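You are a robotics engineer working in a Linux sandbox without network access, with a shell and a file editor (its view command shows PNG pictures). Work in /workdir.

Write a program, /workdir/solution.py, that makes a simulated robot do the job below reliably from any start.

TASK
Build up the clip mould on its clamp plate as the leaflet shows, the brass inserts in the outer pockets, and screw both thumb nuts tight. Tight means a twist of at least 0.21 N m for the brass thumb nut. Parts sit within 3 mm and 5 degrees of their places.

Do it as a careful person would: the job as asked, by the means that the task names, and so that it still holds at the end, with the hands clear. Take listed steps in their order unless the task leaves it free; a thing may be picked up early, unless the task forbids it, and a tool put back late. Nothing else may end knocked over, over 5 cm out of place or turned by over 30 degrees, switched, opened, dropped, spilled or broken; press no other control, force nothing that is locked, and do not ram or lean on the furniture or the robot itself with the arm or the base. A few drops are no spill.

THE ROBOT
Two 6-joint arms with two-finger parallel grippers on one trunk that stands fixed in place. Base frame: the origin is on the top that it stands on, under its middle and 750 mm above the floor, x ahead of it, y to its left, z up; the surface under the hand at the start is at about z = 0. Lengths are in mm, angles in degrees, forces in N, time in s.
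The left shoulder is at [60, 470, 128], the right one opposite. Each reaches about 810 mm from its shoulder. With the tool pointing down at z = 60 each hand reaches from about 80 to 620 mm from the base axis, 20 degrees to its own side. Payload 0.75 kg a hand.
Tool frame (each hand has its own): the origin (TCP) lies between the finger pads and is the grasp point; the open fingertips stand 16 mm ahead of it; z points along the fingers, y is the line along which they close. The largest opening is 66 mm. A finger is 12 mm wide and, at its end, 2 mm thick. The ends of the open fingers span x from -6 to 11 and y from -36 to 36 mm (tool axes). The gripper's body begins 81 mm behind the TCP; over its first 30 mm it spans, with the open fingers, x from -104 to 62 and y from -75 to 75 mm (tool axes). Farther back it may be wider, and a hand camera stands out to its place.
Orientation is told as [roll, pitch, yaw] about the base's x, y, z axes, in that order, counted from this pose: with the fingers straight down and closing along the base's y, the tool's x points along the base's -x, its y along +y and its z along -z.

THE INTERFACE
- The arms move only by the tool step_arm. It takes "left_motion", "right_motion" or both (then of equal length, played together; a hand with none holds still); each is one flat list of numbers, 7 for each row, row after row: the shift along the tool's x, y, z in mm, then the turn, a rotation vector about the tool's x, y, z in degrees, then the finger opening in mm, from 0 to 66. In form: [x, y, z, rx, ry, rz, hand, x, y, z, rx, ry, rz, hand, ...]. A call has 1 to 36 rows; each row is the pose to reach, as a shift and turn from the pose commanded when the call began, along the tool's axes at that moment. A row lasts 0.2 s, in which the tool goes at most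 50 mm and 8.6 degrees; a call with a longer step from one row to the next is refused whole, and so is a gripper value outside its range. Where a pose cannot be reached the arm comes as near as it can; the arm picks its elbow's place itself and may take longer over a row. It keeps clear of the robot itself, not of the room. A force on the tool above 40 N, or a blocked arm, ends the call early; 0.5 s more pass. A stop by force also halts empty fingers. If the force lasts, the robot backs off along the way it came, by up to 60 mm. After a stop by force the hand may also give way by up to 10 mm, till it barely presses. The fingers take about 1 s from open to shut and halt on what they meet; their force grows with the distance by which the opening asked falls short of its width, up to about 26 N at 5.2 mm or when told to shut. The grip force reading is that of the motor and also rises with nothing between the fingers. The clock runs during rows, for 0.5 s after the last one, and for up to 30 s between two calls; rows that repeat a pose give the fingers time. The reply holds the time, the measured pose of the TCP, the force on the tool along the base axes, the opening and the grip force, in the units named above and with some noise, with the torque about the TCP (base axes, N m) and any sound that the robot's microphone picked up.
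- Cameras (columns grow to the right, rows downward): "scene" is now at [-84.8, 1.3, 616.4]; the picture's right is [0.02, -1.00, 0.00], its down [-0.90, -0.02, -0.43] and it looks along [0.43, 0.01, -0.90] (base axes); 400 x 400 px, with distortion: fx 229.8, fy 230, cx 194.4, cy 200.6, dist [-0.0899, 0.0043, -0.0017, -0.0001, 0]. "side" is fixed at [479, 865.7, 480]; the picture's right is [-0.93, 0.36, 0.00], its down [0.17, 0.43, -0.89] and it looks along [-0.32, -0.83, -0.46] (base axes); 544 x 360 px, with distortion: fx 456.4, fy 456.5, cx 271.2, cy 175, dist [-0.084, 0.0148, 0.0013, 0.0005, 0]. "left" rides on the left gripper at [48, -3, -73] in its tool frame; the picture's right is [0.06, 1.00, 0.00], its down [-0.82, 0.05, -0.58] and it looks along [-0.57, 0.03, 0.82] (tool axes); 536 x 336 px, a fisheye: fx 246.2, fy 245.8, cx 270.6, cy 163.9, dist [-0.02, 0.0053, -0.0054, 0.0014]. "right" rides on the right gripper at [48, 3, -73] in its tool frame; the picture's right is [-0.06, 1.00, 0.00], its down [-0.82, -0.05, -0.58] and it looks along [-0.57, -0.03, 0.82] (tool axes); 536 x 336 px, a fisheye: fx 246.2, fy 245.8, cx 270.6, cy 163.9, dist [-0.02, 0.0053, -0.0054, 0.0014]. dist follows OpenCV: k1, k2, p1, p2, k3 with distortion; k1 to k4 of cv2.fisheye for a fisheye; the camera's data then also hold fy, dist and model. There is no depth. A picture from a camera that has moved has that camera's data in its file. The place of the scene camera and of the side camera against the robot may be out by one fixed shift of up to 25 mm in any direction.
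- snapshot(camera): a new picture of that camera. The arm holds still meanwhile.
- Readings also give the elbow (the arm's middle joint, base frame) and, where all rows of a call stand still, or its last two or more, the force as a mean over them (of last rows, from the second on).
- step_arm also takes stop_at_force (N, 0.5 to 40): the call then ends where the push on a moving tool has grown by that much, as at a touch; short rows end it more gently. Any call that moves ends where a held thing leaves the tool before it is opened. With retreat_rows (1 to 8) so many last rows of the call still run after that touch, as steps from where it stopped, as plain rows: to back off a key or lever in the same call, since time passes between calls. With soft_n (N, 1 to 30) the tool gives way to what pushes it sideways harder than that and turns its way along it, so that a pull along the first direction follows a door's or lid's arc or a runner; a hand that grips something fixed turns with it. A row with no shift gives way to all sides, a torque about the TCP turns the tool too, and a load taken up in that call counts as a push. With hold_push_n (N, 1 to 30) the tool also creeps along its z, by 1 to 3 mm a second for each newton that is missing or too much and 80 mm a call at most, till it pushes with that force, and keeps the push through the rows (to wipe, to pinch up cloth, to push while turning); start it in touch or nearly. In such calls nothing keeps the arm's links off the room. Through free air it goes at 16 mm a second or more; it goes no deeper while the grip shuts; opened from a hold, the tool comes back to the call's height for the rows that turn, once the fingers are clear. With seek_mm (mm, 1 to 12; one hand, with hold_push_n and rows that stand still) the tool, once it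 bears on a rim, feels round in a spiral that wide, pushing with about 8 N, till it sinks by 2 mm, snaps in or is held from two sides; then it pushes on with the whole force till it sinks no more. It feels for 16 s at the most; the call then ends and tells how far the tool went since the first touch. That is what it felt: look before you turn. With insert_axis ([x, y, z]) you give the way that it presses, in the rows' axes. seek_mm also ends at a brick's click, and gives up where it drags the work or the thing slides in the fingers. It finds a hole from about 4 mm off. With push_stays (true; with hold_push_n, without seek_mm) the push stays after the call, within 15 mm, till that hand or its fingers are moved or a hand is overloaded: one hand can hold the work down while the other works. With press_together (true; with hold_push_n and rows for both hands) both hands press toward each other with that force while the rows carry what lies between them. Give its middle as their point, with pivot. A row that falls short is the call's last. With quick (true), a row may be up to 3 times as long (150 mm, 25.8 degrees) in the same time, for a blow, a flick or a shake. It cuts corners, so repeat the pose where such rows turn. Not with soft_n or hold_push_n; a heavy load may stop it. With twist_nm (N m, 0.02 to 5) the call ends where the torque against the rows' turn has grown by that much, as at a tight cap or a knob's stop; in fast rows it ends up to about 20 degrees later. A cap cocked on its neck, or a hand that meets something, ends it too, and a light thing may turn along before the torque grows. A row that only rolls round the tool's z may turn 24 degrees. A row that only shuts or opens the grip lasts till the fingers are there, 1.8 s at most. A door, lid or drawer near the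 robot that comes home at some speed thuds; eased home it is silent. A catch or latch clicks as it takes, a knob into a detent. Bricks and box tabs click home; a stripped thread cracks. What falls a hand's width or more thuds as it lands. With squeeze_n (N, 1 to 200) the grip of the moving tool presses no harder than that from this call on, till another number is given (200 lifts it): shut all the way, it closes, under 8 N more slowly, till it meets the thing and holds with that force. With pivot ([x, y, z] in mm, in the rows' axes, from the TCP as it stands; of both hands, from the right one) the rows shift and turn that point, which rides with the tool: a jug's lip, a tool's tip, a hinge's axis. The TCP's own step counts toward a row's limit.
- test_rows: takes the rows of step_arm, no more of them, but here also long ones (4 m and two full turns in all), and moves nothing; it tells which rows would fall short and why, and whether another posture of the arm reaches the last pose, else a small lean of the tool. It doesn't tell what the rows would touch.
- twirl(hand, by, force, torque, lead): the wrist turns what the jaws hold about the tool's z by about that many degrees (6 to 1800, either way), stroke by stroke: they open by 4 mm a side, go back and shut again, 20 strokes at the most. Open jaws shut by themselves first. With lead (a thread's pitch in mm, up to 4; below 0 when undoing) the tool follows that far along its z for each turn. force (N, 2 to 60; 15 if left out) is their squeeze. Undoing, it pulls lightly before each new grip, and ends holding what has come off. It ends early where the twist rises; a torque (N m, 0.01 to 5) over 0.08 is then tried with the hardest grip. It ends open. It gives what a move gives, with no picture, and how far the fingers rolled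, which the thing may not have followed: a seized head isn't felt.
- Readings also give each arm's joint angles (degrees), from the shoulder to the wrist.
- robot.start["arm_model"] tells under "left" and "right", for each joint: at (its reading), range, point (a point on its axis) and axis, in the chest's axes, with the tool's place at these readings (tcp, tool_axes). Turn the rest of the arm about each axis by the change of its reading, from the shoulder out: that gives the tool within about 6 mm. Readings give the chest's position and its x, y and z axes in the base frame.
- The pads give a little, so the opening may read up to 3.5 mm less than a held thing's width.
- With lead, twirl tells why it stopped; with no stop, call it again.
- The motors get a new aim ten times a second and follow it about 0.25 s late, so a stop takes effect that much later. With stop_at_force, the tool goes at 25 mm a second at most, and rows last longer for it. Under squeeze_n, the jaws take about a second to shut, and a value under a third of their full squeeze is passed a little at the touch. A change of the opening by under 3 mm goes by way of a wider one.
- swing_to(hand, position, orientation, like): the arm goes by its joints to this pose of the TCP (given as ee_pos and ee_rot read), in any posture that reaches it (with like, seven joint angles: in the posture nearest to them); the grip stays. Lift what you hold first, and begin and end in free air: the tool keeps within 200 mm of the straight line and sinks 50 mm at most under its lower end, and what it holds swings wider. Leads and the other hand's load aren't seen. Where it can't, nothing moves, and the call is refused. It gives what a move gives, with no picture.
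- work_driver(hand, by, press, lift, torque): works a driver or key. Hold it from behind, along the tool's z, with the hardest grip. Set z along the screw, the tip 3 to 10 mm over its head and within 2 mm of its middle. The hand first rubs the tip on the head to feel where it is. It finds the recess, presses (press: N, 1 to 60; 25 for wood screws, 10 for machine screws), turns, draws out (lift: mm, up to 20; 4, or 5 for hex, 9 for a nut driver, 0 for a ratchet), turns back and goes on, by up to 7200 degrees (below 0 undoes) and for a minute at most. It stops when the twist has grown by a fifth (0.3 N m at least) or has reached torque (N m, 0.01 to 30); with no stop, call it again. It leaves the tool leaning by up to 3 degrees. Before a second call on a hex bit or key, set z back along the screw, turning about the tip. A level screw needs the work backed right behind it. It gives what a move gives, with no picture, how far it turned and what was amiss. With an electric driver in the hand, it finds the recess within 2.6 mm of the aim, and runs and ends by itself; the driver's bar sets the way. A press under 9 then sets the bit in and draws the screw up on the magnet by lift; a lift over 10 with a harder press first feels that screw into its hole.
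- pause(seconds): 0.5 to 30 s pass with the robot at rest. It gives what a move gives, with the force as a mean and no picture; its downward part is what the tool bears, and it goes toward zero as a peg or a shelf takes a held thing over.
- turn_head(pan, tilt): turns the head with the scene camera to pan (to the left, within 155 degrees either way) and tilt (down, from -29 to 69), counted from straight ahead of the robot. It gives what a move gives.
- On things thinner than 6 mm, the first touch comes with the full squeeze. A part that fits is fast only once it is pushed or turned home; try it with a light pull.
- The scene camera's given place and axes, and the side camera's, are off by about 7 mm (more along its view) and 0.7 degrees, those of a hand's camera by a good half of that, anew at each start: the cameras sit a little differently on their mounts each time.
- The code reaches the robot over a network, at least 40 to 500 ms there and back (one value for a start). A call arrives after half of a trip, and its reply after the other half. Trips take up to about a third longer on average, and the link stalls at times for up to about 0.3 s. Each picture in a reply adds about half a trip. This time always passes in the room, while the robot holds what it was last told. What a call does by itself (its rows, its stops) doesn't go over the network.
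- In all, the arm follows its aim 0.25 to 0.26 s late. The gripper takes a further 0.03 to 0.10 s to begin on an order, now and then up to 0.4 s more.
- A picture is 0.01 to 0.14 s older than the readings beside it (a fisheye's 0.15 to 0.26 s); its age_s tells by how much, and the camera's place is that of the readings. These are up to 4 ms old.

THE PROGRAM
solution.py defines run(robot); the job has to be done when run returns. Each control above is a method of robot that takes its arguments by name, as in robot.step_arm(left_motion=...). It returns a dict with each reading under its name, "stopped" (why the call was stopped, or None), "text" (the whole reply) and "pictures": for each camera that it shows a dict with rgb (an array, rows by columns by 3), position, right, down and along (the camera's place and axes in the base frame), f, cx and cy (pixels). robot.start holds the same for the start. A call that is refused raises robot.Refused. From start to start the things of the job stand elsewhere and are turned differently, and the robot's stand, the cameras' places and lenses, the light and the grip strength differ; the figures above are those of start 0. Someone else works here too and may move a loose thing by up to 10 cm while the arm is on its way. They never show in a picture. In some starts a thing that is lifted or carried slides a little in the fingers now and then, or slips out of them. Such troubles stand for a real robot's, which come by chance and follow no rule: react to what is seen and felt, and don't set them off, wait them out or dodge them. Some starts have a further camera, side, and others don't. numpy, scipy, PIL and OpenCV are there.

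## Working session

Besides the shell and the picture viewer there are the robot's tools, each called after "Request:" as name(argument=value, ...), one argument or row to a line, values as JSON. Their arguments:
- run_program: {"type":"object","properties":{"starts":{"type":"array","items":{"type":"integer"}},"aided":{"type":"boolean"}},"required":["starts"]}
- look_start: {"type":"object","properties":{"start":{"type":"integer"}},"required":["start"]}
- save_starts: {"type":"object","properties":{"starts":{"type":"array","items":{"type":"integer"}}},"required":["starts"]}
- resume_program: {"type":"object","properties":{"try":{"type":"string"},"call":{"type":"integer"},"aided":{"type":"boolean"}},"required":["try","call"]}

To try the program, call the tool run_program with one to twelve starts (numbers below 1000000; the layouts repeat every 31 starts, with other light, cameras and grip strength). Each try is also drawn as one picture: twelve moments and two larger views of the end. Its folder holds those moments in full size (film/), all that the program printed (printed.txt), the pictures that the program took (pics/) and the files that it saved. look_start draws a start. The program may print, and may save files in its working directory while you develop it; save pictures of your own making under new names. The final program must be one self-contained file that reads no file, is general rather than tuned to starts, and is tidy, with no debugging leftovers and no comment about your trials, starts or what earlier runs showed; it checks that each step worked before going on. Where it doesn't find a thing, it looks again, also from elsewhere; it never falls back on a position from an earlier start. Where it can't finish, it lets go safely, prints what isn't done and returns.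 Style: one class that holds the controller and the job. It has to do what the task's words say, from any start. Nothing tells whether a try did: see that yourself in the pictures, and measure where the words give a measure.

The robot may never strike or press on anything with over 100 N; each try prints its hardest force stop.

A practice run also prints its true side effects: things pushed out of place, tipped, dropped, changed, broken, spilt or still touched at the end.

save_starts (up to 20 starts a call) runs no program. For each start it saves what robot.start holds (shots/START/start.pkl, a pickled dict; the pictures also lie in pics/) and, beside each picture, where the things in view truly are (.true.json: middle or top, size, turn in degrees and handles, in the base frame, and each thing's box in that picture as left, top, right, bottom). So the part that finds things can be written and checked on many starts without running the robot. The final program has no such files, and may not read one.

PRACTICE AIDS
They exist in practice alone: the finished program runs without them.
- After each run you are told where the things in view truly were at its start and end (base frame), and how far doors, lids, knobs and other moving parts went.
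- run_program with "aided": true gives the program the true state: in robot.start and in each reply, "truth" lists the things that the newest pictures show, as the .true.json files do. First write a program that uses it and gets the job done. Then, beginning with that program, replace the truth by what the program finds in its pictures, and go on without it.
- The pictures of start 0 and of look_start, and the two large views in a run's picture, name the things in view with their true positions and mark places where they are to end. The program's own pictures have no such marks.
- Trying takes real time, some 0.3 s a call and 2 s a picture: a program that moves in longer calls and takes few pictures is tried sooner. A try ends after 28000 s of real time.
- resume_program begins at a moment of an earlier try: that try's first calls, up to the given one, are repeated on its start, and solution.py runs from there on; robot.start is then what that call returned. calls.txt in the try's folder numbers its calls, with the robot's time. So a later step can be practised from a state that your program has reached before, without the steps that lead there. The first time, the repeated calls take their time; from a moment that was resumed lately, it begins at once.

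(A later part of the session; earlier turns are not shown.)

```bash
cd /workdir && sed -n 1,520p src/z_job.py
```

```text
# ---------------------------------------------------------------- the controller and the job

TRAVEL_Z = 170.0
RELAY = 5.0          # the cost of setting a part down on the way, in the measure of MouldBuilder.effort
RIGHTING = 25.0      # the cost of each quarter turn that a fallen part still needs after that
STROKE = 315.0       # how far the wrist turns a nut in one go
TIGHT = 0.37         # N m as read at the wrist, of which some 0.05 are the wrist's own friction
SURVEY = ((300, 170, 90), (300, 460, 90), (130, 220, 0), (400, 300, 0), (300, 20, 90), (300, 320, 90), (270, 220, 0))
SECOND_SURVEY = ((200, 60, 0), (380, 60, 0), (380, 200, 0), (400, 360, 0), (340, 540, 0), (240, 580, 90),
                 (240, 300, 0), (60, 260, -90), (100, 120, 0))

# A joint stops short of its aim by a sag and half a dead band, both of which grow with the load on the
# shoulder. These are learnt along with the error in the pose that the robot holds as its command.
COMMAND, SAGS, PLAYS, BY_LOAD = slice(0, 6), slice(6, 12), slice(12, 18), slice(18, 20)
FRICTION = np.array([0] * 6 + [0, 0.1, -0.13, 0.05, -0.11, 0] + [0.14, 0.37, 0.41, 0.08, 0.24, 0.18] + [-2.05, 1.0])
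FRICTION_SPREAD = np.array([2, 2, 3, 0.4, 0.4, 0.2] + [0.02, 0.3, 0.2, 0.08, 0.1, 0.02]
                           + [0.05, 0.2, 0.12, 0.04, 0.08, 0.06] + [0.5, 0.3])


class MouldBuilder:
    def __init__(self, robot):
        self.robot = robot
        start = robot.start
        self.state, self.assumed = np.zeros(UNKNOWNS), {}
        self.doubt = np.diag(np.r_[ARM_SPREAD, ARM_SPREAD, np.ones(12)] ** 2)
        self.arms = [Record(name=name, side=side, chain=arm_chain(start["arm_model"][name], start["chest position"]),
                            errors=slice(first, first + 27), jaws=66.0, held=None, parked=False, looked_from=np.eye(4),
                            way=np.zeros(6), friction=FRICTION.copy(), friction_doubt=np.diag(FRICTION_SPREAD ** 2))
                     for name, side, first in (("left", 1, 0), ("right", -1, 27))]
        self.read(start)
        for arm in self.arms:
            arm.aim = solve(lambda q: forward(arm.chain, q), pose(arm.T_read[:3, 3] + (0, 0, 7)) @ DOWN, arm.q)[0]
            view = make_view(start["pictures"][arm.name])
            found = locate(view, finger_model(arm.opening), inverse(view.T) @ arm.T_read, (4, 4, 4, 0.25, 0.25, 0.25))
            arm.mount = inverse(found.T)
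        feet = [arm.chain.points[0, :2] for arm in self.arms]
        self.body, self.keep_out = model(body_items(feet, 30, 72)), model(body_items(feet, 33, 105))
        self.built = clamp_plate_items()
        self.mould = model(self.built)
        self.open_seats = {part.name: list(part.seats) for part in ORDER}
        self.loose_nuts = [Record(x=x, z=z, strokes=0) for x, _, z in NUT.seats]
        self.leaflets, self.things, self.losses, self.gone_missing = [], [], [], set()

    # ------------------------------------------------------------ where things are

    def read(self, reply):
        self.reply = reply
        for arm in self.arms:
            roll, pitch, yaw = reply[arm.name + "_ee_rot"]
            G = upright(*reply[arm.name + "_ee_pos"], yaw) @ pose(turn=(0, pitch, 0)) @ pose(turn=(roll, 0, 0)) @ DOWN
            arm.T_read = G
            arm.opening = reply[arm.name + "_opening"]
            q = np.array(reply[arm.name + "_joint angles"], float)[JOINTS]
            T, J = forward(arm.chain, q)
            weight = 1 / np.array([0.1, 0.1, 0.1, 0.06, 0.06, 0.06])
            miss, J = np.r_[G[:3, 3] - T[:3, 3], twist(G @ inverse(T))[3:]] * weight, J * weight[:, None]
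            arm.q = q + np.linalg.solve(J.T @ J + np.eye(6) / 0.04 ** 2, J.T @ miss)

    def kinematics(self, arm):
        return lambda q: true_tool(arm.chain, self.state[arm.errors], q)

    def tool(self, arm):
        return self.kinematics(arm)(arm.q)[0]

    def mount(self, arm, state=None):
        return arm.mount @ pose(*(self.state if state is None else state)[arm.errors][MOUNT].reshape(2, 3))

    def camera(self, arm, state=None):
        state = self.state if state is None else state
        return true_tool(arm.chain, state[arm.errors], arm.q)[0] @ self.mount(arm, state)

    def place(self, slot, state=None):
        return self.assumed[slot.start] @ pose(*(self.state if state is None else state)[slot].reshape(2, 3))

    def assume(self, slot, place, spread):
        """Starts the estimate of the mould or of a part anew."""
        self.assumed[slot.start], self.state[slot] = place, 0
        self.doubt[slot, :] = self.doubt[:, slot] = 0
        self.doubt[slot, slot] = np.diag(np.square(spread))

    def look(self, arm):
        view = make_view(self.robot.snapshot(camera=arm.name)["pictures"][arm.name])
        way = twist(inverse(arm.looked_from) @ arm.T_read)
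        keep = np.exp(-(np.linalg.norm(way[:3]) + np.linalg.norm(way[3:]) + 5) / 150)
        rest = np.arange(UNKNOWNS)[arm.errors][REST]
        self.state[rest] *= keep
        self.doubt[rest, :] *= keep
        self.doubt[:, rest] *= keep
        self.doubt[rest, rest] += (1 - keep ** 2) * ARM_SPREAD[REST] ** 2
        arm.looked_from = arm.T_read
        view.T = self.camera(arm)
        mask_fingers(view, arm.mount, arm.opening)
        return view

    def sight(self, arm, view, shape, slot, others=(), least=0.55):
        """Finds the mould or a resting part in a view, and learns from it about that and about the arm.

        Gives the share of its outline that was found, or 0 where that is too little to go by.
        """
        prior = inverse(self.camera(arm)) @ self.place(slot)
        H = np.zeros((6, UNKNOWNS))
        for i in np.r_[arm.errors, slot]:
            state = self.state + 0.01 * (np.arange(UNKNOWNS) == i)
            H[:, i] = twist(inverse(self.camera(arm, state) @ prior) @ self.place(slot, state)) / 0.01
        S = H @ self.doubt @ H.T + np.diag([0.15, 0.15, 0.3, 0.15, 0.15, 0.05]) ** 2
        others = [(other, inverse(view.T) @ T) for other, T in others]
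        found = locate(view, shape, prior, S, others + ([(arm.held.kind.shape, arm.held.T)] if arm.held else []))
        if found.share < least or found.count < 15:
            return 0.0
        gain = self.doubt @ H.T @ np.linalg.inv(S)
        change = gain @ twist(inverse(prior) @ found.T)
        self.state += change
        self.doubt -= gain @ (S - found.cov) @ gain.T
        self.doubt += np.diag(0.03 * change) ** 2
        view.T = self.camera(arm)
        return found.share

    def sight_mould(self, arm, view, others=()):
        self.doubt[MOULD, MOULD] += np.diag([0.1, 0.1, 0, 0, 0, 0.04]) ** 2
        return self.sight(arm, view, self.mould, MOULD, others, 0.63)

    def sight_held(self, arm, view, enough=1.0):
        """Finds the held part, which may have slid or tipped between the pads; its pose is kept in the camera's frame.

        With enough of its outline where it was before, it is not looked for anywhere else.
        """
        held, others = arm.held, [(self.mould, inverse(view.T) @ self.place(MOULD))]
        pads = inverse(arm.mount) @ pose((PAD_X, 0, TIP_Z - 4))

        def attempt(T, spread, handicap=0.0):
            at = inverse(T) @ pads
            J = np.array([twist(at @ pose(step[:3], step[3:]) @ inverse(at)) for step in np.eye(6) * 0.01]).T / 0.01
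            result = locate(view, held.kind.shape, T, J @ np.diag(np.square(spread)) @ J.T, others)
            gripped = gap(held.kind.shape, result.T, [pads[:3, 3]]) < 4
            result.merit = result.count * (2 - 1 / max(result.share, 0.01) - 0.8 * result.rms - handicap) - 999 * (not gripped)
            return result

        tight, loose = (1, 0.7, 1, 0.5, 0.6, 0.6), (3.5, 0.8, 3.5, 1, 1.7, 1)
        fits = [attempt(held.T, tight)]
        if fits[0].share < enough:
            fits.append(attempt(held.T, loose, 0.1))
        if max(result.share for result in fits) < min(held.share - 0.12, enough):
            fits += [attempt(pads @ pose(turn=(0, tilt, 0)) @ inverse(pads) @ held.first, loose, 0.15 + 0.01 * abs(tilt))
                     for tilt in range(-24, 25, 4)]
        found = max(fits, key=lambda result: result.merit)
        say('in hand', twist(inverse(pads) @ found.T @ inverse(held.T) @ pads).round(1), f'{found.share:.2f} {found.rms:.2f} n {found.count:.0f}', len(fits))
        if found.share >= min(0.5, enough) and found.merit > -900:
            held.T, held.share, held.seen = found.T, max(found.share, held.share - 0.03), True

    def take_in(self, view, known=None):
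        """Enters what a view shows in the map of the table; known is a thing that has just been placed better."""
        for i, (shape, T) in enumerate(self.leaflets):
            found = locate(view, shape, inverse(view.T) @ T, (14, 14, 2, 0.5, 0.5, 1.5))
            if found.share > 0.88 and found.count > 50:
                T = view.T @ found.T
                self.leaflets[i] = shape, upright(*T[:2, 3], 0, yaw_of(T))
        for new in self.things_in(view):
            rivals = [old for old in self.things
                      if clash(new, old, view.T[:3, 3]) or old.kind is new.kind and apart(old.T, new.T) < 26]
            phantom = sum(loss.unseen and loss.kind is new.kind and apart(loss.T, new.T) < 15 for loss in self.losses) > 2
            if not phantom and all(old is not known and new.distance < max(old.distance + 30, 300)
                                   and (old.kind is not STAND or new.kind is STAND) for old in rivals):
                self.forget(*rivals)
                self.things.append(new)

    def things_in(self, view):
        """The wanted parts that a view shows; those that have gone missing may lie any way up, and on anything."""
        plan, eye, mould = ground_plan(view), view.T[:3, 3], self.place(MOULD)
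        if plan is None:
            return []

        def possible(thing):
            middle, part = middle_of(thing), thing.kind
            filled = [seat for seat in part.seats if seat not in self.open_seats[part.name]]
            return (0 < middle[2] < 135 and gap(self.mould, mould, [middle]) > -2
                    and not any(behind(shape, T, middle, eye, 20) for shape, T in fixed)
                    and not any(in_line(middle, moved(mould @ pose(seat), (0, 0, part.size[2] / 2)), eye) for seat in filled))

        wanted = [part for part in ORDER if self.open_seats[part.name]]
        stances = [stance for part in wanted for stance in part.stances + part.tumbles * (part.name in self.gone_missing)]
        fixed = self.leaflets + [(self.body, pose())]
        things = detect(view, plan, STAND.stances + stances, fixed + [(self.mould, mould)])
        for part in wanted:
            if part.name in self.gone_missing and any(apart(T, view.T) < 200 for T in self.lost_at(part)):
                for new in detect_perched(view, plan, part, possible):
                    rivals = [thing for thing in things if clash(new, thing, eye)]
                    askew = new.T[2, 3] > 8 or tilt_of(new.T) > 8
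                    if all(askew and new.match > thing.match + 0.06 for thing in rivals):
                        things = [thing for thing in things if not clash(new, thing, eye)] + [new]
        return things

    def loose(self, part):
        return [thing for thing in self.things if thing.kind is part]

    def forget(self, *things):
        self.things = [other for other in self.things if not any(other is thing for thing in things)]

    def note_loss(self, part, T, unseen=False):
        """Keeps the place where track of a part was lost; unseen if a closer look did not bear it out."""
        self.losses.append(Record(kind=part, T=T, unseen=unseen))

    def lost_at(self, part):
        """The different places where parts of a kind were lost, the latest first."""
        places = []
        for loss in self.losses[::-1]:
            if loss.kind is part and all(apart(loss.T, T) > 60 for T in places):
                places.append(loss.T)
        return places

    def room(self, points, skip=None):
        """The gap between some points and all that stands on the table."""
        solids = [(thing.stance.shape, thing.T) for thing in self.things
                  if thing is not skip and np.linalg.norm(thing.T[:2, 3] - points[0, :2]) < 260]
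        return min(self.room_aloft(points), *(gap(*s, points) for s in solids + [(self.mould, self.place(MOULD))]))

    def room_aloft(self, points):
        return min([gap(self.keep_out, pose(), points)] + [gap(*leaflet, points) - 4 for leaflet in self.leaflets])

    # ------------------------------------------------------------ moving

    def send(self, arm, aims, **options):
        """Commands a run of joint aims, in as many rows and calls as the limits ask for; slower with a load."""
        rows, last = [], arm.aim
        stride = 46 / (1 + 3 * (arm.held.kind.weight if arm.held else 0))
        for aim in aims:
            step = twist(inverse(forward(arm.chain, last)[0]) @ forward(arm.chain, aim)[0])
            count = int(max(np.linalg.norm(step[:3]) / stride, np.linalg.norm(step[3:]) / 8.2)) + 1
            rows += [last + (aim - last) * i / count for i in range(1, count + 1)]
            last = aim
        while rows:
            back = inverse(forward(arm.chain, arm.aim)[0])
            motion = []
            while rows and len(motion) < 36 and (not motion or np.linalg.norm(motion[-1][3:6]) < 165):
                arm.aim = rows.pop(0)
                motion.append([*twist(back @ forward(arm.chain, arm.aim)[0]), arm.jaws])
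            self.play_rows(arm, motion, **options)

    def play_rows(self, arm, motion, **options):
        self.read(self.robot.step_arm(**{arm.name + "_motion": np.ravel(motion).tolist()}, **options))
        reason = self.reply.get("stopped") or next((key for key in self.reply if "out of reach" in key), None)
        if reason:
            self.lose_command(arm)
            raise RuntimeError(reason)

    def roll(self, arm, by, pace=20.0):
        """Rolls the wrist alone, clockwise as seen from above, and gives the torque that it then bears."""
        count = int(abs(by) / pace) + 1
        arm.aim = arm.aim + (np.arange(6) == 5) * by * -arm.side
        self.play_rows(arm, [(0, 0, 0, 0, 0, by * min(i / count, 1), arm.jaws) for i in range(1, count + 3)])
        return self.reply[arm.name + "_ft_torque"][2]

    def lose_command(self, arm):
        """After a call that went its own way, guesses the robot's command from where the arm is."""
        arm.aim, arm.way = arm.q + self.band(arm, arm.q)[0], np.zeros(6)
        arm.friction_doubt[COMMAND, COMMAND] += np.diag([8, 8, 12, 1.2, 1.2, 0.6]) ** 2

    def load(self, arm, q):
        upper, fore = np.sin(np.radians([q[1] + 11, q[1] + q[2] + 11]))
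        return (0.55 * upper + 0.45 * fore) * (1 + (arm.held.kind.weight if arm.held else 0))

    def band(self, arm, q):
        """The middle and the half width of each joint's dead band, in the posture q."""
        sag, play = np.outer(arm.friction[BY_LOAD] * self.load(arm, q), np.arange(6) == 1)
        return arm.friction[SAGS] + sag, np.maximum(arm.friction[PLAYS] + play, 0.03)

    def lead(self, arm, path):
        """The aims for a joint path: each joint is led by its dead band on the side to which it goes."""
        last, aims = arm.q.copy(), []
        for q in path:
            going = np.abs(q - last) > 0.04
            arm.way = np.where(going, np.sign(q - last), arm.way)
            last = np.where(going, q, last)
            sag, play = self.band(arm, q)
            aims.append(q + sag + arm.way * play)
        return aims

    def follow(self, arm, path, hold=2, free=True, **options):
        before, aims = arm.q.copy(), self.lead(arm, path)
        self.send(arm, aims + aims[-1:] * hold, **options)
        if free:
            self.learn_friction(arm, before)

    def learn_friction(self, arm, before):
        """Learns from where the joints that moved have come to rest."""
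        went = np.abs(arm.q - before) > 0.4
        if not went.any():
            return
        T, J = forward(arm.chain, arm.q)
        per_move, lever = np.linalg.inv(J), np.eye(6)
        lever[:3, 3:] = np.radians(np.cross(np.eye(3), T[:3, 3] - (300, 0, 100))).T
        by_load = np.outer(np.arange(6) == 1, (1, arm.way[1])) * self.load(arm, arm.q)
        H = np.c_[-per_move @ lever, np.eye(6), np.diag(arm.way), by_load][went]
        sag, play = self.band(arm, arm.q)
        miss = (arm.aim - arm.q - sag - arm.way * play)[went]
        P = arm.friction_doubt + np.diag(FRICTION_SPREAD ** 2) * 0.002
        S = H @ P @ H.T + (0.6 * per_move[:, :3] @ per_move[:, :3].T + 0.02 * np.eye(6))[np.ix_(went, went)]
        S *= max(1, miss @ np.linalg.solve(S, miss) / 20)
        gain = P @ H.T @ np.linalg.inv(S)
        arm.friction, arm.friction_doubt = arm.friction + gain @ miss, P - gain @ H @ P
        arm.aim = arm.aim + per_move @ lever @ arm.friction[COMMAND]
        arm.friction[COMMAND] = 0

    def joints_for(self, arm, goal, margin=4):
        """The joint angles that reach goal with the elbow up, or None."""
        offset = goal[:2, 3] - arm.chain.points[0, :2]
        guess = arm.chain.at.copy()
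        home = arm.chain.home[:2, 3] - arm.chain.points[0, :2]
        swing = wrap(np.degrees(np.arctan2(offset[1], offset[0]) - np.arctan2(home[1], home[0])))
        guess[0] += swing * arm.chain.axes[0, 2]
        guess[5] = wrap(guess[5] + (yaw_of(goal) - yaw_of(arm.chain.home) - swing) * np.sign(arm.chain.axes[5, 2]))
        q, short = solve(self.kinematics(arm), goal, guess)
        q[5] = wrap(q[5])
        inside = (q > arm.chain.limits[:, 0] + margin) & (q < arm.chain.limits[:, 1] - margin)
        return q if short < 0.1 and inside.all() else None

    def straight(self, arm, goal, pace=25.0, q=None):
        """The joint path of a straight move, from q or from where the arm is."""
        kinematics, path = self.kinematics(arm), [arm.q if q is None else q]
        here = kinematics(path[0])[0]
        step = twist(inverse(here) @ goal)
        count = int(max(np.linalg.norm(step[:3]) / pace, np.linalg.norm(step[3:]) / 8)) + 1
        for share in np.arange(1, count + 1) / count:
            T = leaned(arm.chain, here @ pose(step[:3] * share, step[3:] * share), LONGEST_REACH)
            path.append(solve(kinematics, T, path[-1])[0])
        return path[1:]

    def move(self, arm, goal, pace=25.0, **options):
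        self.follow(arm, self.straight(arm, goal, pace), **options)

    def raised(self, arm, T, z=TRAVEL_Z):
        return leaned(arm.chain, lifted(T, max(z - T[2, 3], 0)))

    def swing(self, arm, first, last, z, radius):
        """The joint path between two postures, at a height and drawn in on the way to a radius about the arm's foot."""
        kinematics, foot, path = self.kinematics(arm), arm.chain.points[0, :2], []

        def drawn_in(q):
            T = kinematics(q)[0]
            out = T[:2, 3] - foot
            return solve(kinematics, pose((*(unit(out) * min(radius - np.linalg.norm(out), 0)), 0)) @ T, q)[0]

        stations = first, drawn_in(first), drawn_in(last), last
        for a, b in zip(stations, stations[1:]):
            count = int(np.ceil(max(np.abs(b - a) / (4.5, 5, 5, 7, 7, 7)) - 0.01))
            for i in range(1, count + 1):
                q = a + (b - a) * i / count
                path.append(solve(kinematics, self.raised(arm, kinematics(q)[0], z), q)[0])
        return path or [last]

    def travel(self, arm, goal):
        """Rises, swings over at a safe height and clear of the leaflets, and comes down on goal."""
        here, goal = self.tool(arm), leaned(arm.chain, goal)
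        points, ways = hand_points(66), []
        if arm.held:
            points = np.vstack([points, moved(self.mount(arm) @ arm.held.T, arm.held.kind.shape.edges[:, :3])])
        hang = max(-(points @ T[2, :3]).min() for T in (here, goal))
        z = max(TRAVEL_Z, max([STUD_TOP] + [top_of(thing) for thing in self.things]) + hang + 20)
        path = self.straight(arm, self.raised(arm, here, z), 30) if here[2, 3] < z - 10 else []
        first, last = path[-1] if path else arm.q, self.joints_for(arm, self.raised(arm, goal, z))
        if last is None:
            raise RuntimeError("a place is out of reach")
        for radius in (700, 400, 300):
            way = self.swing(arm, first, last, z, radius)
            ways.append((min(self.room_aloft(moved(self.kinematics(arm)(q)[0], points)) for q in way), way))
            if ways[-1][0] > 20:
                break
        room, way = max(ways, key=lambda item: item[0])
        say('travel', arm.name, goal[:3, 3].round(), 'room', [round(r) for r, _ in ways], only=room < 20 or len(ways) > 1)
        if room < -8:
            raise RuntimeError("the way is blocked")
        self.follow(arm, path + way + (self.straight(arm, goal, 30, last) if goal[2, 3] < z else []), hold=3)

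    def settle(self, arm, goal, point, within, tries=5):
        """Nudges single joints until a point of the tool is at its goal: across, in height and in turn."""
        scale = 1 / np.array([within[0], within[0], within[1], within[2], within[2], within[2]])
        for _ in range(tries):
            T, J = self.kinematics(arm)(arm.q)
            miss = np.r_[moved(goal, point) - moved(T, point), twist(goal @ inverse(T))[3:]] * scale
            if max(np.hypot(*miss[:2]), abs(miss[2]), np.hypot(*miss[3:5]), abs(miss[5])) < 1:
                break
            J[:3] += np.radians(np.cross(J[3:].T, T[:3, :3] @ point)).T
            J = J * scale[:, None]
            jitter = (J ** 2).sum(0) * np.array([0.05, 0.17, 0.14, 0.14, 0.14, 0.14]) ** 2
            best, step = np.inf, None
            for choice in range(1, 64):
                use = (choice >> np.arange(6)) % 2 > 0
                part = np.linalg.lstsq(J[:, use], miss, rcond=None)[0]
                cost = ((J[:, use] @ part - miss) ** 2).sum() + jitter[use].sum()
                if cost < best:
                    best, step = cost, np.zeros(6)
                    step[use] = part
            self.nudge(arm, step)

    def nudge(self, arm, step):
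        """Turns some joints a little, and leaves the aims of the others as they are."""
        way, (sag, play) = np.sign(step), self.band(arm, arm.q)
        aim = arm.q + step + sag + way * play
        further = way * np.maximum(way * aim, way * arm.aim + np.minimum(np.abs(step), 0.12))
        aim = np.where(way == arm.way, further, aim)
        arm.way = np.where(way != 0, way, arm.way)
        self.send(arm, [np.where(way != 0, aim, arm.aim)])

    def set_jaws(self, arm, opening, **options):
        arm.jaws = float(np.clip(opening, 0, 66))
        self.send(arm, [arm.aim] * 2, **options)

    def relax(self, arm):
        """Takes the push out of all joints."""
        self.send(arm, [arm.q + self.band(arm, arm.q)[0]] * 2)

    def use(self, arm):
        """Turns to an arm, and puts the other one out of its way."""
        if arm is not self.arm:
            self.park(self.arm)
            self.arm = arm

    def park(self, arm):
        self.travel(arm, upright(230, arm.side * 450, 280) @ DOWN)

    def rise(self, arm):
        here = self.tool(arm)
        self.move(arm, lifted(here, np.clip(150 - here[2, 3], 5 if here[2, 3] > 170 else 40, None)), 15, hold=3)

    # ------------------------------------------------------------ getting to know the table

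    def find_mould(self):
        """Finds the mould and the leaflets roughly, with the head's camera."""
        for arm in self.arms:
            self.park(arm)
        plate = Record(**{**vars(CLAMP_PLATE.stances[0]), "shape": self.mould})
        for pan, tilt in ((0, 60), (25, 55), (-25, 55)):
            self.robot.turn_head(pan=pan, tilt=tilt)
            view = make_view(self.robot.snapshot(camera="scene")["pictures"]["scene"])
            fits = [verify(view, plate, place) for place in guesses(view, ground_plan(view), plate, least=0.45)]
            best = max((found for found in fits if found.face > 0.4), key=lambda found: found.share, default=None)
            if best and best.share > 0.45:
                self.leaflets = self.leaflets or find_leaflets(view)
                self.assume(MOULD, best.T, (12, 12, 0, 0, 0, 1.5))
                return
        raise RuntimeError("the clamp plate is not to be seen")

    def viewpoint(self, arm, point, z, turn):
        """A pose of the tool at height z from which its camera sees a point on the table."""
        foot = arm.chain.points[0, :2]
        heading = np.arctan2(*(point - foot)[::-1]) + np.radians(turn)
        at = point - (0.27 * z - 30) * np.array([np.cos(heading), np.sin(heading)])
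        radius = np.linalg.norm(at - foot)
        at = foot + unit(at - foot) * np.clip(radius, 190, 550)
        if radius > 550:
            heading = np.arctan2(*(point - at)[::-1]) + np.radians(np.clip(turn, -12, 12))
        return upright(*at, z, np.degrees(heading)) @ DOWN

    def nearest_arm(self, point):
        return min(self.arms, key=lambda arm: np.linalg.norm(point - arm.chain.points[0, :2]))

    def calibrate(self, arm, sightings=3):
        """Learns how an arm's readings err by looking at the mould from several sides."""
        self.use(arm)
        seen = 0
        for z, turn in ((250, 0), (190, 70), (165, -70), (220, 35), (220, -35), (300, 0)):
            self.travel(arm, self.viewpoint(arm, self.place(MOULD)[:2, 3], z, turn))
            seen += self.sight(arm, self.look(arm), self.mould, MOULD) > 0
            if seen == sightings:
                return
        raise RuntimeError("the clamp plate is not to be seen")

    def survey(self, enough, places, z):
        """Looks over the table with both hands until enough has been found."""
        for arm in sorted(self.arms, key=lambda arm: arm is not self.arm):
            for x, y, yaw in places:
                if not enough():
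                    self.look_from(arm, upright(x, y * arm.side, z, yaw * arm.side) @ DOWN)

    def look_at(self, point, enough):
        """Looks at a place on the table from several sides, and with either hand, until enough has been found."""
        for arm in sorted(self.arms, key=lambda arm: arm is not self.nearest_arm(point)):
            for z, turn in ((200, 0), (250, 60), (250, -60)):
                if not enough() and np.linalg.norm(point - arm.chain.points[0, :2]) < 680:
                    self.look_from(arm, self.viewpoint(arm, point, z, turn))

    def look_from(self, arm, T):
        if self.joints_for(arm, leaned(arm.chain, T)) is not None and self.room(moved(T, hand_points(66))) > 10:
            self.use(arm)
            arm.jaws = 66.0
            self.travel(arm, T)
            self.take_in(self.look(arm))

    def all_found(self):
        return self.loose(STAND) and all(len(self.loose(part)) >= len(part.seats) for part in ORDER)

    def seek(self, part):
        """Looks for a part that is not on the map: where it was lost, and then all over the table."""
        self.gone_missing.add(part.name)
        for T in self.lost_at(part)[:3]:
            self.look_at(T[:2, 3], lambda: self.loose(part))
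        for places, z in ((SECOND_SURVEY, 210), (SURVEY, 270)):
            self.survey(lambda: self.loose(part), places, z)

    # ------------------------------------------------------------ choosing how to handle a part

    def effort(self, arm, T, opening, skip=None, rise=0.0):
        """How ill a pose of the tool suits an arm, by its reach, its lean and its want of room."""
        reach = reach_of(arm.chain, lifted(T, rise))
        if reach > LONGEST_REACH - 3 or reach_of(arm.chain, T) < SHORTEST_REACH or T[2, 2] > -0.45:
            return np.inf
        hand = hand_points(round(opening))
        points = moved(T, hand)
        room = min(self.room(points, skip), points[hand[:, 2] < -60, 2].min() - 3)
        snags = gap(self.mould, self.place(MOULD), points[hand[:, 2] < 5]) < 2.5 or points[:, 2].min() < -2
        q = self.joints_for(arm, T, 10) if room > -3 and not snags else None
        if q is None or q[4] < 12 or tilt_of(T) > 20 and self.joints_for(arm, self.raised(arm, T, T[2, 3] + 150), 8) is None:
            return np.inf
        wrist = abs(q[5]) / 300 + max(abs(q[5]) - 145, 0) / 15 + max(35 - q[4], 0) / 4
        return max(reach - 555, 0) / 8 + tilt_of(T) / 4 + wrist + max(10 - room, 0) ** 2 / 12

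    def seating(self, arm, part, grip, seat, skip=None):
        """The least effort with which an arm seats a part in a grip, and the part's turn for it."""
```

```bash
cd /workdir && sed -n 521,1021p src/z_job.py
```

```text
        return min((self.effort(arm, self.place(MOULD) @ upright(*seat, turn) @ grip.T, grip.width + 10, skip,
                                part.catches[0] + 6 - seat[2]), turn) for turn in turns_of(part.stances[0].period))

    def best_seating(self, part, seat, skip=None):
        """The arm and the grip that would suit a seat best."""
        return min((Record(cost=self.seating(arm, part, grip, seat, skip)[0], arm=arm, grip=grip)
                    for arm in self.arms for grip in grips(part.stances[0]) if grip.lean < 20),
                   key=lambda choice: choice.cost)

    def picking(self, arm, thing, grip):
        """The least effort with which an arm takes a thing in a grip, and the thing's turn for it."""
        options = []
        for turn in turns_of(thing.stance.period):
            place = thing.T @ upright(0, 0, 0, turn) @ thing.stance.rest
            T = leaned(arm.chain, place @ grip.T)
            cost = sum(1 + 5 * (np.linalg.norm(twist(inverse(tried) @ T)[3:]) < 40)
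                       for name, tried in thing.misses if name == arm.name)
            if thing.stance.quarters:
                cost += RIGHTING * landing(thing.kind, inverse(place) @ T)[0].quarters
            options.append((cost + self.effort(arm, T, grip.opening, thing) + 25 * abs(T[2, 1]), turn))
        return min(options)

    def plan(self, part, things):
        """The easiest way to bring one of these things to one of the open seats."""
        best = Record(cost=np.inf)
        for seat in self.open_seats[part.name]:
            least = self.best_seating(part, seat, things[0]).cost
            for thing in things:
                for arm in self.arms:
                    for grip in grips(thing.stance) if apart(thing.T, pose(arm.chain.points[0])) < 720 else ():
                        if grip.lean / 4 < best.cost:
                            cost, turn = self.picking(arm, thing, grip)
                            if cost < best.cost:
                                cost += min(self.seating(arm, part, grip, seat, thing)[0] - least, RELAY)
                            if cost < best.cost:
                                best = Record(cost=cost, arm=arm, thing=thing, grip=grip, turn=turn, seat=seat)
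        if best.cost == np.inf:
            self.forget(*things)
            self.note_loss(part, things[0].T)
            raise RuntimeError("no hand can get at it")
        say('plan', part.name, best.arm.name, best.thing.T[:2, 3].round(), f'cost {best.cost:.1f} w {best.grip.width} lean {best.grip.lean} turn {best.turn}', best.seat, 'q', best.thing.stance.quarters)
        return best

    def free_place(self, arm, stance, rest, takers):
        """A place where an arm can leave its part in a stance, for one of some (arm, grip) to take it from."""
        grip, spots, options = rest @ self.carrying(arm, pose()), [], []
        for x in range(120, 460, 20):
            for y in range(-320, 380, 20):
                far = [np.linalg.norm((x, y) - other.chain.points[0, :2]) for other, _ in [(arm, None)] + takers]
                far = max(far[0], min(far[1:], default=0))
                if far < 620:
                    room = self.room(np.array([(x, y, 8.0)]) + rim(RING.stances[0], 0, 0))
                    cost = max(far - 520, 0) / 10 + (30 - room) / 3 + apart(pose((x, y, 0)), self.tool(arm)) / 500
                    spots.append((cost, x, y))
        tried = []
        for _, x, y in sorted(spots):
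            if len(tried) < 8 + 16 * (not options) and all(np.hypot(x - a, y - b) > 30 for a, b in tried):
                tried.append((x, y))
                for yaw in range(0, 360, 30):
                    place = upright(x, y, 0, yaw)
                    room = self.room(moved(place, np.vstack([rim(stance, grow, 8) for grow in (0, -0.3 * stance.size[1])])))
                    cost = self.effort(arm, place @ grip, arm.held.width + 10, rise=20) if room > 10 else np.inf
                    if cost < min(options, default=[np.inf])[0]:
                        cost += min((self.effort(other, upright(x, y, 0, yaw + turn) @ stance.rest @ hold.T, hold.opening)
                                     for other, hold in takers for turn in turns_of(stance.period or 180)), default=0)
                        options += [(cost + (30 - room) / 5, x, y, yaw)] * int(cost < np.inf)
        if not options:
            raise RuntimeError("there is no room to set it down")
        say('relay', np.array(min(options)), stance.quarters)
        return upright(*min(options)[1:3], 0, min(options)[3])

    # ------------------------------------------------------------ taking a part

    def sight_thing(self, arm, thing, spread=None):
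        """Looks at a thing from close by; where it is no longer there, looks what there is instead."""
        view = self.look(arm)
        if spread:
            free = (6, 8, 8) if thing.perched else (0, 0, 0)
            self.assume(PART, thing.T, (spread, spread, *free, 3 if thing.stance.period else 0))
        others = [] if thing.perched else [(self.mould, self.place(MOULD))]
        share = self.sight(arm, view, thing.stance.shape, PART, others)
        check = verify(view, thing.stance, self.place(PART))
        odd = share < 0.85 and apart(thing.T, self.place(PART)) > 4 and check.face < 0.2 and check.shown > 0.3
        if not share or odd:
            self.forget(thing)
            self.note_loss(thing.kind, thing.T, unseen=True)
            self.take_in(view)
            raise RuntimeError("it is not where it was")
        thing.T, thing.distance = self.place(PART), 200
        return view

    def aiming_at(self, arm, grasp, z):
        """A pose above a grasp, at least z high, from which the tool points at it as steeply as its reach allows."""
        tips, axis = moved(grasp, (0, 0, TIP_Z)), unit(np.cross(grasp[:3, 2], (0, 0, -1)))
        final = self.joints_for(arm, leaned(arm.chain, grasp))
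        for share in (1, 0.7, 0.4, 0):
            T = pose(tips, axis * share * tilt_of(grasp)) @ pose(-tips) @ grasp
            T = T @ pose((0, 0, max(z - T[2, 3], 60) / T[2, 2]))
            q = self.joints_for(arm, self.raised(arm, T))
            if reach_of(arm.chain, T) < LONGEST_REACH and q is not None and (final is None or abs(q[5] - final[5]) < 120):
                break
        return T

    def fetch(self, part):
        """Takes a loose part of a kind."""
        for thing in self.loose(part):
            self.look_at(thing.T[:2, 3], lambda: all(other.distance < DOUBTFUL or apart(other.T, thing.T) > 26
                                                     for other in self.loose(part)))
        if not self.loose(part):
            self.seek(part)
        if not self.loose(part):
            raise LookupError("it is nowhere to be seen")
        plan = self.plan(part, self.loose(part))
        thing = plan.thing

        def grasp():
            return thing.T @ upright(0, 0, 0, plan.turn) @ thing.stance.rest @ plan.grip.T

        for first_look in (True, False):
            arm, turned = plan.arm, grasp()[:3, :3]
            self.use(arm)
            arm.jaws = plan.grip.opening
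            thing.misses.append((arm.name, grasp()))
            self.travel(arm, self.aiming_at(arm, grasp(), max(135, top_of(thing) + 35)))
            view = self.sight_thing(arm, thing, 9)
            thing.misses.pop()
            if first_look:
                self.take_in(view, thing)
                plan = self.plan(part, [thing])
            if plan.arm is arm and np.allclose(turned, grasp()[:3, :3], atol=0.3):
                break
        arm.jaws = plan.grip.opening
        thing.misses.append((arm.name, grasp()))
        clear = top_of(thing) + (-20 if part is EJECTOR else 8) - moved(grasp(), (0, 0, TIP_Z))[2]
        self.move(arm, lifted(grasp(), clear), hold=3)
        self.sight_thing(arm, thing, 3 * thing.perched)
        self.settle(arm, leaned(arm.chain, lifted(grasp(), clear), LONGEST_REACH), (0, 0, TIP_Z), (2, 5, 1.5))
        self.move(arm, lifted(grasp(), 0.5), 10)
        self.settle(arm, leaned(arm.chain, grasp(), LONGEST_REACH), (0, 0, TIP_Z), (1.3, 1.2, 1.2))
        say('gripping at', twist(inverse(grasp()) @ self.tool(arm)))
        off = twist(inverse(self.tool(arm)) @ grasp()) * (1, 0, 1, 0, 1, 0)
        self.forget(thing)
        self.set_jaws(arm, 0, squeeze_n=200)
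        say('opening', arm.opening, plan.grip.width)
        if abs(arm.opening + 1.5 - plan.grip.width) > 4:
            self.note_loss(part, thing.T)
            self.set_jaws(arm, plan.grip.opening)
            raise RuntimeError("the fingers have missed it")
        T = inverse(arm.mount) @ pose(off[:3], off[3:]) @ inverse(plan.grip.T)
        arm.held = Record(kind=part, width=plan.grip.width, opening=arm.opening, seat=plan.seat,
                          T=T, first=T, share=0.8, seen=False, mishaps=0, taken_at=self.tool(arm))
        self.move(arm, lifted(grasp(), 25), 10, hold=3)
        self.check_held(arm, self.look(arm))

    def holds(self, arm):
        return bool(arm.held) and arm.opening > 2.5

    def check_held(self, arm, view):
        if not self.holds(arm):
            raise RuntimeError("it has slipped out")
        self.sight_held(arm, view)
        if not arm.held.seen or abs(arm.opening - arm.held.opening) > 2.25:
            raise RuntimeError("it is not between the fingers as it should be")

    # ------------------------------------------------------------ putting a part in

    def carrying(self, arm, place):
        """The tool's pose that puts the held part at place."""
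        return place @ inverse(self.mount(arm) @ arm.held.T)

    def offset(self, arm, seat):
        """Where the held part is, as seen from its seat."""
        return twist(inverse(seat) @ self.camera(arm) @ arm.held.T)

    def deliver(self, arm):
        """Seats the held part, or sets it down for a hand or a grip that suits the seat better."""
        part, seat = arm.held.kind, arm.held.seat
        if arm.held.mishaps > 3:
            self.put_back(arm)
            return
        grip = Record(T=self.carrying(arm, pose()), width=arm.held.width)
        (cost, turn), taker = self.seating(arm, part, grip, seat), self.best_seating(part, seat)
        say('held', twist(grip.T @ inverse(DOWN)), f'seating {cost:.1f} turn {turn} best {taker.cost:.1f}', taker.arm.name)
        if cost > taker.cost + RELAY + 2 or arm.held.mishaps > 1:
            self.set_down(arm, [(taker.arm, taker.grip)])
            return
        for _ in range(2):
            if self.fit_part(arm, seat, turn):
                felt_in = arm.held.seen
                self.release(arm)
                self.inspect(arm, part, seat, felt_in)
                return
        raise RuntimeError("it does not go in")

    def set_down(self, arm, takers):
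        """Leaves the held part on the table, as upright as the grip allows."""
        part = arm.held.kind
        stance, rest = landing(part, self.carrying(arm, pose()))
        if stance.quarters and takers:
            takers = [(other, grip) for other in self.arms for grip in grips(stance)
                      if landing(part, grip.T)[0].quarters < stance.quarters]
        place = self.free_place(arm, stance, rest, takers) @ rest
        self.travel(arm, self.carrying(arm, lifted(place, 70)))
        arm.held.seen, arm.held.opening = True, arm.opening
        self.check_held(arm, self.look(arm))
        self.move(arm, self.carrying(arm, lifted(place, 6)), 12)
        self.settle(arm, leaned(arm.chain, self.carrying(arm, lifted(place, 6)), LONGEST_REACH), (0, 0, TIP_Z), (3, 3, 1))
        self.move(arm, self.carrying(arm, lifted(place, -3)), 3, free=False)
        say('set down', self.offset(arm, place))
        place = self.camera(arm) @ arm.held.T @ inverse(rest)
        self.release(arm)
        self.things.append(thing_at(stance, place, 250))

    def put_back(self, arm):
        """Returns the held part to where it was taken from."""
        self.travel(arm, lifted(arm.held.taken_at, 60))
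        self.move(arm, arm.held.taken_at, 5, free=False)
        self.note_loss(arm.held.kind, arm.held.taken_at)
        self.release(arm)

    def bearing_down(self, arm, depth):
        """The aim that has the shoulder press the tool down, and leaves the other joints at ease."""
        (sag, play), J = self.band(arm, arm.q), self.kinematics(arm)(arm.q)[1]
        arm.way = np.array([0, 1, 0, 0, 0, 0.0])
        return arm.q + sag + arm.way * (play + depth / abs(J[2, 1]))

    def stir(self, arm, size, turn):
        """Bears down, and rubs the held part about by the waist and the wrist."""
        across, play = np.linalg.norm(self.kinematics(arm)(arm.q)[1][:2], axis=0), self.band(arm, arm.q)[1]
        share = np.arange(1, 29) / 28
        swell = np.minimum(0.35 + share, 1)
        angle = 2 * np.pi * 4 * share
        aims = np.tile(self.bearing_down(arm, 2.5 + size), (30, 1))
        aims[:28, 0] += np.sin(angle) * (play[0] + swell * 2 * size / across[0])
        aims[:28, 4] += np.cos(angle * 1.25) * (play[4] + swell * size / across[4])
        aims[:28, 5] += np.sin(angle * 0.75) * (play[5] + swell * turn)
        self.send(arm, aims)

    def lower(self, arm, seat):
        """Lowers the held part on to its seat, and feels it in wherever it catches."""
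        part = arm.held.kind
        for z in [catch - seat[2, 3] for catch in part.catches]:
            if self.offset(arm, seat)[2] > z + 8:
                self.move(arm, self.carrying(arm, lifted(seat, z + 2)), 8)
            self.move(arm, self.carrying(arm, lifted(seat, z - 4)), 3, free=False)
            say('at', z, self.offset(arm, seat))
            for size in (1.5, 2.5, 3.5):
                if self.offset(arm, seat)[2] > z - 2.75:
                    self.stir(arm, size, 0 if part.round else 0.4 * size)
                    say('  stirred', size, self.offset(arm, seat))
            if self.offset(arm, seat)[2] > z - 2.75:
                return False
        self.move(arm, self.carrying(arm, lifted(seat, -4)), 6, free=False)
        say('down', self.offset(arm, seat))
        return True

    def fit_part(self, arm, seat_at, turn):
        """Lines the held part up over its seat and lowers it; lifts it again if it does not get there."""
        part = arm.held.kind

        def seat(z=0.0):
            return lifted(self.place(MOULD) @ upright(*seat_at, turn), z)

        def observe():
            view = self.look(arm)
            self.check_held(arm, view)
            seen = self.sight_mould(arm, view)
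            say('seen', seen, self.offset(arm, seat()))
            return seen

        top, hides_mould = part.catches[0] - seat_at[2], part.size[0] > 80
        high = max(top + 15, 70 - seat_at[2])
        hovers = [leaned(arm.chain, self.carrying(arm, seat(high) @ pose((0, side, 0))))
                  for side in ((-100, 100, -75, 75) if hides_mould else (0,))]
        self.travel(arm, min(hovers, key=lambda T: self.effort(arm, T, arm.opening)))
        if not observe():
            self.calibrate(arm, 1)
            self.travel(arm, self.carrying(arm, seat(high)))
        if hides_mould:
            self.move(arm, self.carrying(arm, seat(high)))
        self.move(arm, self.carrying(arm, seat(top + 6)), 8, hold=3)
        observe()
        self.settle(arm, self.carrying(arm, seat(top + 6)), (self.mount(arm) @ arm.held.T)[:3, 3], (0.8, 4, 0.7), 3)
        say('settled', self.offset(arm, seat()))
        down = self.lower(arm, seat())
        arm.held.seen = False
        if down:
            view = self.look(arm)
            self.sight_held(arm, view, 0.45 if self.offset(arm, seat())[2] < 1.7 else 1.0)
            if not hides_mould:
                self.sight_mould(arm, view)
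            say('seen', arm.held.seen, self.offset(arm, seat()))
            limit = min(part.catches[-1] - seat_at[2] - 2, part.size[2] / 2, 5) if arm.held.seen else 1.7
            if self.offset(arm, seat())[2] < limit and abs(arm.opening - arm.held.opening) < 2.25:
                return True
        self.relax(arm)
        self.move(arm, lifted(self.tool(arm), top + 12 - self.offset(arm, seat())[2]), 8)
        return False

    def release(self, arm):
        self.relax(arm)
        self.set_jaws(arm, arm.opening + 11)
        arm.held = None
        self.rise(arm)

    def inspect(self, arm, part, seat, felt_in=False):
        """Looks whether a part sits in a seat, and ticks that off; a part that hangs above it goes back on the map."""
        hanging = []
        for z, turn in ((None, 0), (180, 40), (180, -40)):
            if z:
                self.travel(arm, self.viewpoint(arm, moved(self.place(MOULD), seat)[:2], z, turn))
            view = self.look(arm)
            self.sight_mould(arm, view, [(part.shape, self.place(MOULD) @ pose(seat))])
            mould = inverse(view.T) @ self.place(MOULD)
            fits = [locate(view, part.shape, mould @ pose((*seat[:2], level)), (1, 1, 1.5, 1.5, 1.5, 0.01 if part.round else 2),
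                           [(self.mould, mould)]) for level in (seat[2], *part.catches)]
            found = max(fits, key=lambda result: result.share - 0.3 * result.rms + 0.05 * (result is fits[0]))
            off = twist(inverse(mould @ pose(seat)) @ found.T)
            say('inspect', part.name, f'{found.share:.2f} {found.count:.0f}', off)
            if found.share > 0.6 and found.count > 12:
                if np.linalg.norm(off[:3]) < 3 and np.linalg.norm(off[3:]) < 4.5:
                    return self.tick_off(part, seat)
                hanging.append((found.share, *off))
        if len(hanging) > felt_in and max(hanging)[0] > 0.6 + 0.15 * felt_in:
            T = self.place(MOULD) @ pose(seat) @ pose(*np.reshape(max(hanging)[1:], (2, 3)))
            self.things.append(thing_at(part.stances[0], T, 0, perched=True))
        elif felt_in:
            self.tick_off(part, seat)
        else:
            self.note_loss(part, self.place(MOULD) @ pose(seat))

    def tick_off(self, part, seat):
        self.open_seats[part.name].remove(seat)
        if part is not NUT:
            self.built = self.built + shifted(part.items, seat)
            self.mould = model(self.built)

    def recover(self, arm, part):
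        """Gets the hand up and clear after a mishap, and looks whether a part that it lost fell into its seat."""
        if arm.held:
            arm.held.mishaps += 1
            self.set_jaws(arm, 0)
            if not self.holds(arm):
                self.note_loss(part, self.tool(arm))
                self.gone_missing.add(part.name)
                arm.held = None
                self.set_jaws(arm, part.size[:2].max() + 10)
        here = self.tool(arm)
        self.rise(arm)
        for seat in list(self.open_seats[part.name]):
            if not arm.held and apart(here, self.place(MOULD) @ pose(seat)) < 30:
                self.inspect(arm, part, seat)

    def persist(self, step, recover, tries):
        """Repeats a step till it tells of success, and recovers from each mishap before it goes on."""
        mishap = None
        for _ in range(tries):
            try:
                if mishap:
                    mishap = None
                    recover()
                if step():
                    return
            except (RuntimeError, self.robot.Refused) as error:
                mishap = error
                say('MISHAP', repr(error))
        raise RuntimeError(mishap or "it would not work")

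    def add(self, part):
        """Puts one more part of a kind into the mould."""
        seats = self.open_seats[part.name]
        wanted = len(seats)

        def step():
            if len(seats) == wanted:
                if not self.arm.held:
                    self.fetch(part)
                self.deliver(self.arm)
            return len(seats) < wanted

        self.persist(step, lambda: self.recover(self.arm, part), 16)

    # ------------------------------------------------------------ the nuts

    def nut_pose(self, nut):
        return self.place(MOULD) @ pose((nut.x, 0, nut.z))

    def nut_grip(self, arm, nut):
        return upright(*moved(self.nut_pose(nut), (0, 0, NUT.tips + TIP_Z)), yaw_of(self.tool(arm)) + 180) @ DOWN

    def over_nut(self, arm, nut):
        """Rolls the open hand back over a nut, measures how high that stands, and centres on it."""
        self.roll(arm, -160 + arm.side * arm.q[5])
        view = self.look(arm)
        self.sight_mould(arm, view, [(NUT.shape, self.nut_pose(nut))])
        found = locate(view, NUT.shape, inverse(view.T) @ self.nut_pose(nut), (0.5, 0.5, 3, 1, 1, 0.01))
        if found.share > 0.5:
            nut.z = (view.T @ found.T)[2, 3]
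        say('nut', twist(inverse(self.place(MOULD)) @ view.T @ found.T), f'{found.share:.2f}')
        self.settle(arm, self.nut_grip(arm, nut), (0, 0, 10), (1, 1.5, 1), 4)

    def tighten(self, arm):
        """Turns a nut that is almost down in small steps; tells whether it has become tight."""
        twists = [0.0, 0.0]
        while (-arm.side * arm.q[5] < 155 and np.mean(twists[-2:]) < TIGHT and twists[-1] < TIGHT + 0.08
               and sum(t > 0.15 for t in twists) < 24):
            twists.append(self.roll(arm, 9 if len(twists) > 4 and max(twists[-2:]) < 0.12 else 3))
        say('twists', np.array(twists[2:]))
        self.roll(arm, arm.side * (arm.aim[5] - arm.q[5]))
        return np.sort(twists)[-2:].mean() > TIGHT - 0.05 or max(twists) > TIGHT + 0.08

    def screw_down(self, nut):
        """Runs a nut down its stud stroke by stroke, slowly near the end; tells whether it has got tight."""
        stud = self.nut_pose(nut)[:2, 3]
        arm = self.nearest_arm(stud)
        self.use(arm)
        arm.jaws = 40.0
        above = self.viewpoint(arm, stud, TRAVEL_Z, 0)
        above[:2, 3] = stud
        self.travel(arm, above)
        self.sight_mould(arm, self.look(arm), [(NUT.shape, self.nut_pose(nut))])
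        self.move(arm, lifted(self.nut_grip(arm, nut), 2), 10)
        tight, last_stroke = False, nut.strokes + 14
        while not tight and nut.strokes < last_stroke:
            self.over_nut(arm, nut)
            near_end = min(nut.z, THREAD_START - nut.strokes * STROKE / 360 * PITCH) < NUT_SEAT + 2
            nut.strokes += 1
            self.set_jaws(arm, 0, squeeze_n=200 if near_end else 10)
            if nut.z > THREAD_START - 2:
                self.send(arm, [self.bearing_down(arm, 2.0)] * 2)
            if near_end:
                tight = self.tighten(arm)
            else:
                self.roll(arm, STROKE)
                say('stroke', self.reply[arm.name + "_ft_torque"][2], arm.opening)
            self.relax(arm)
            self.set_jaws(arm, 40)
            nut.z = max(nut.z - STROKE / 360 * PITCH, NUT_SEAT)
        self.rise(arm)
        return tight and nut.z < NUT_SEAT + 3

    def back_off(self):
        self.set_jaws(self.arm, max(self.arm.jaws, 40))
        self.rise(self.arm)

    # ------------------------------------------------------------ the job

    def explore(self):
        self.find_mould()
        for arm in sorted(self.arms, key=lambda arm: arm is not self.nearest_arm(self.place(MOULD)[:2, 3])):
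            self.calibrate(arm)
        self.survey(self.all_found, SURVEY, 290)
        say('things', [(t.kind.name, *t.T[:2, 3].round().tolist()) for t in self.things])
        checkpoint(self, 'map')
        return True

    def assemble(self):
        for part in ORDER:
            while self.open_seats[part.name]:
                say('=====', part.name)
                self.add(part)
                checkpoint(self, f'{part.name.split()[0]}{len(self.open_seats[part.name])}')
        while self.loose_nuts:
            say('===== screw')
            self.persist(lambda: self.screw_down(self.loose_nuts[0]), self.back_off, 3)
            self.loose_nuts.pop(0)

    def put_away(self):
        """Stands whatever is still in the hand on a free place of the table, or else where it was taken from."""
        arm = self.arm
        if self.holds(arm):
            arm.held.mishaps += 1
            self.put_back(arm) if arm.held.mishaps > 2 else self.set_down(arm, [])
        arm.held = None
        return True

    def clear_hands(self):
        for arm in sorted(self.arms, key=lambda arm: arm is not self.arm):
            self.arm = arm
            self.park(arm)
        return True

    def attempt(self, step, tries=3):
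        self.persist(step, lambda: self.rise(self.arm), tries)

    def work(self):
        """Does the job; where it cannot, it lets go safely and tells what is left."""
        try:
            self.attempt(self.explore)
            self.assemble()
            print("The mould is built up and both thumb nuts are tight.")
        except (RuntimeError, LookupError) as error:
            left = [f"{len(seats)} x {name}" for name, seats in self.open_seats.items() if seats]
            print(f"Gave up: {error}. Not in place: {', '.join(left) or 'nothing'}. "
                  f"Thumb nuts not tight: {len(self.loose_nuts)}.")
            say('END', repr(error))
        for step in (self.put_away, self.clear_hands):
            try:
                self.attempt(step)
            except RuntimeError as error:
                print(f"The hands may not be clear: {error}.")
```

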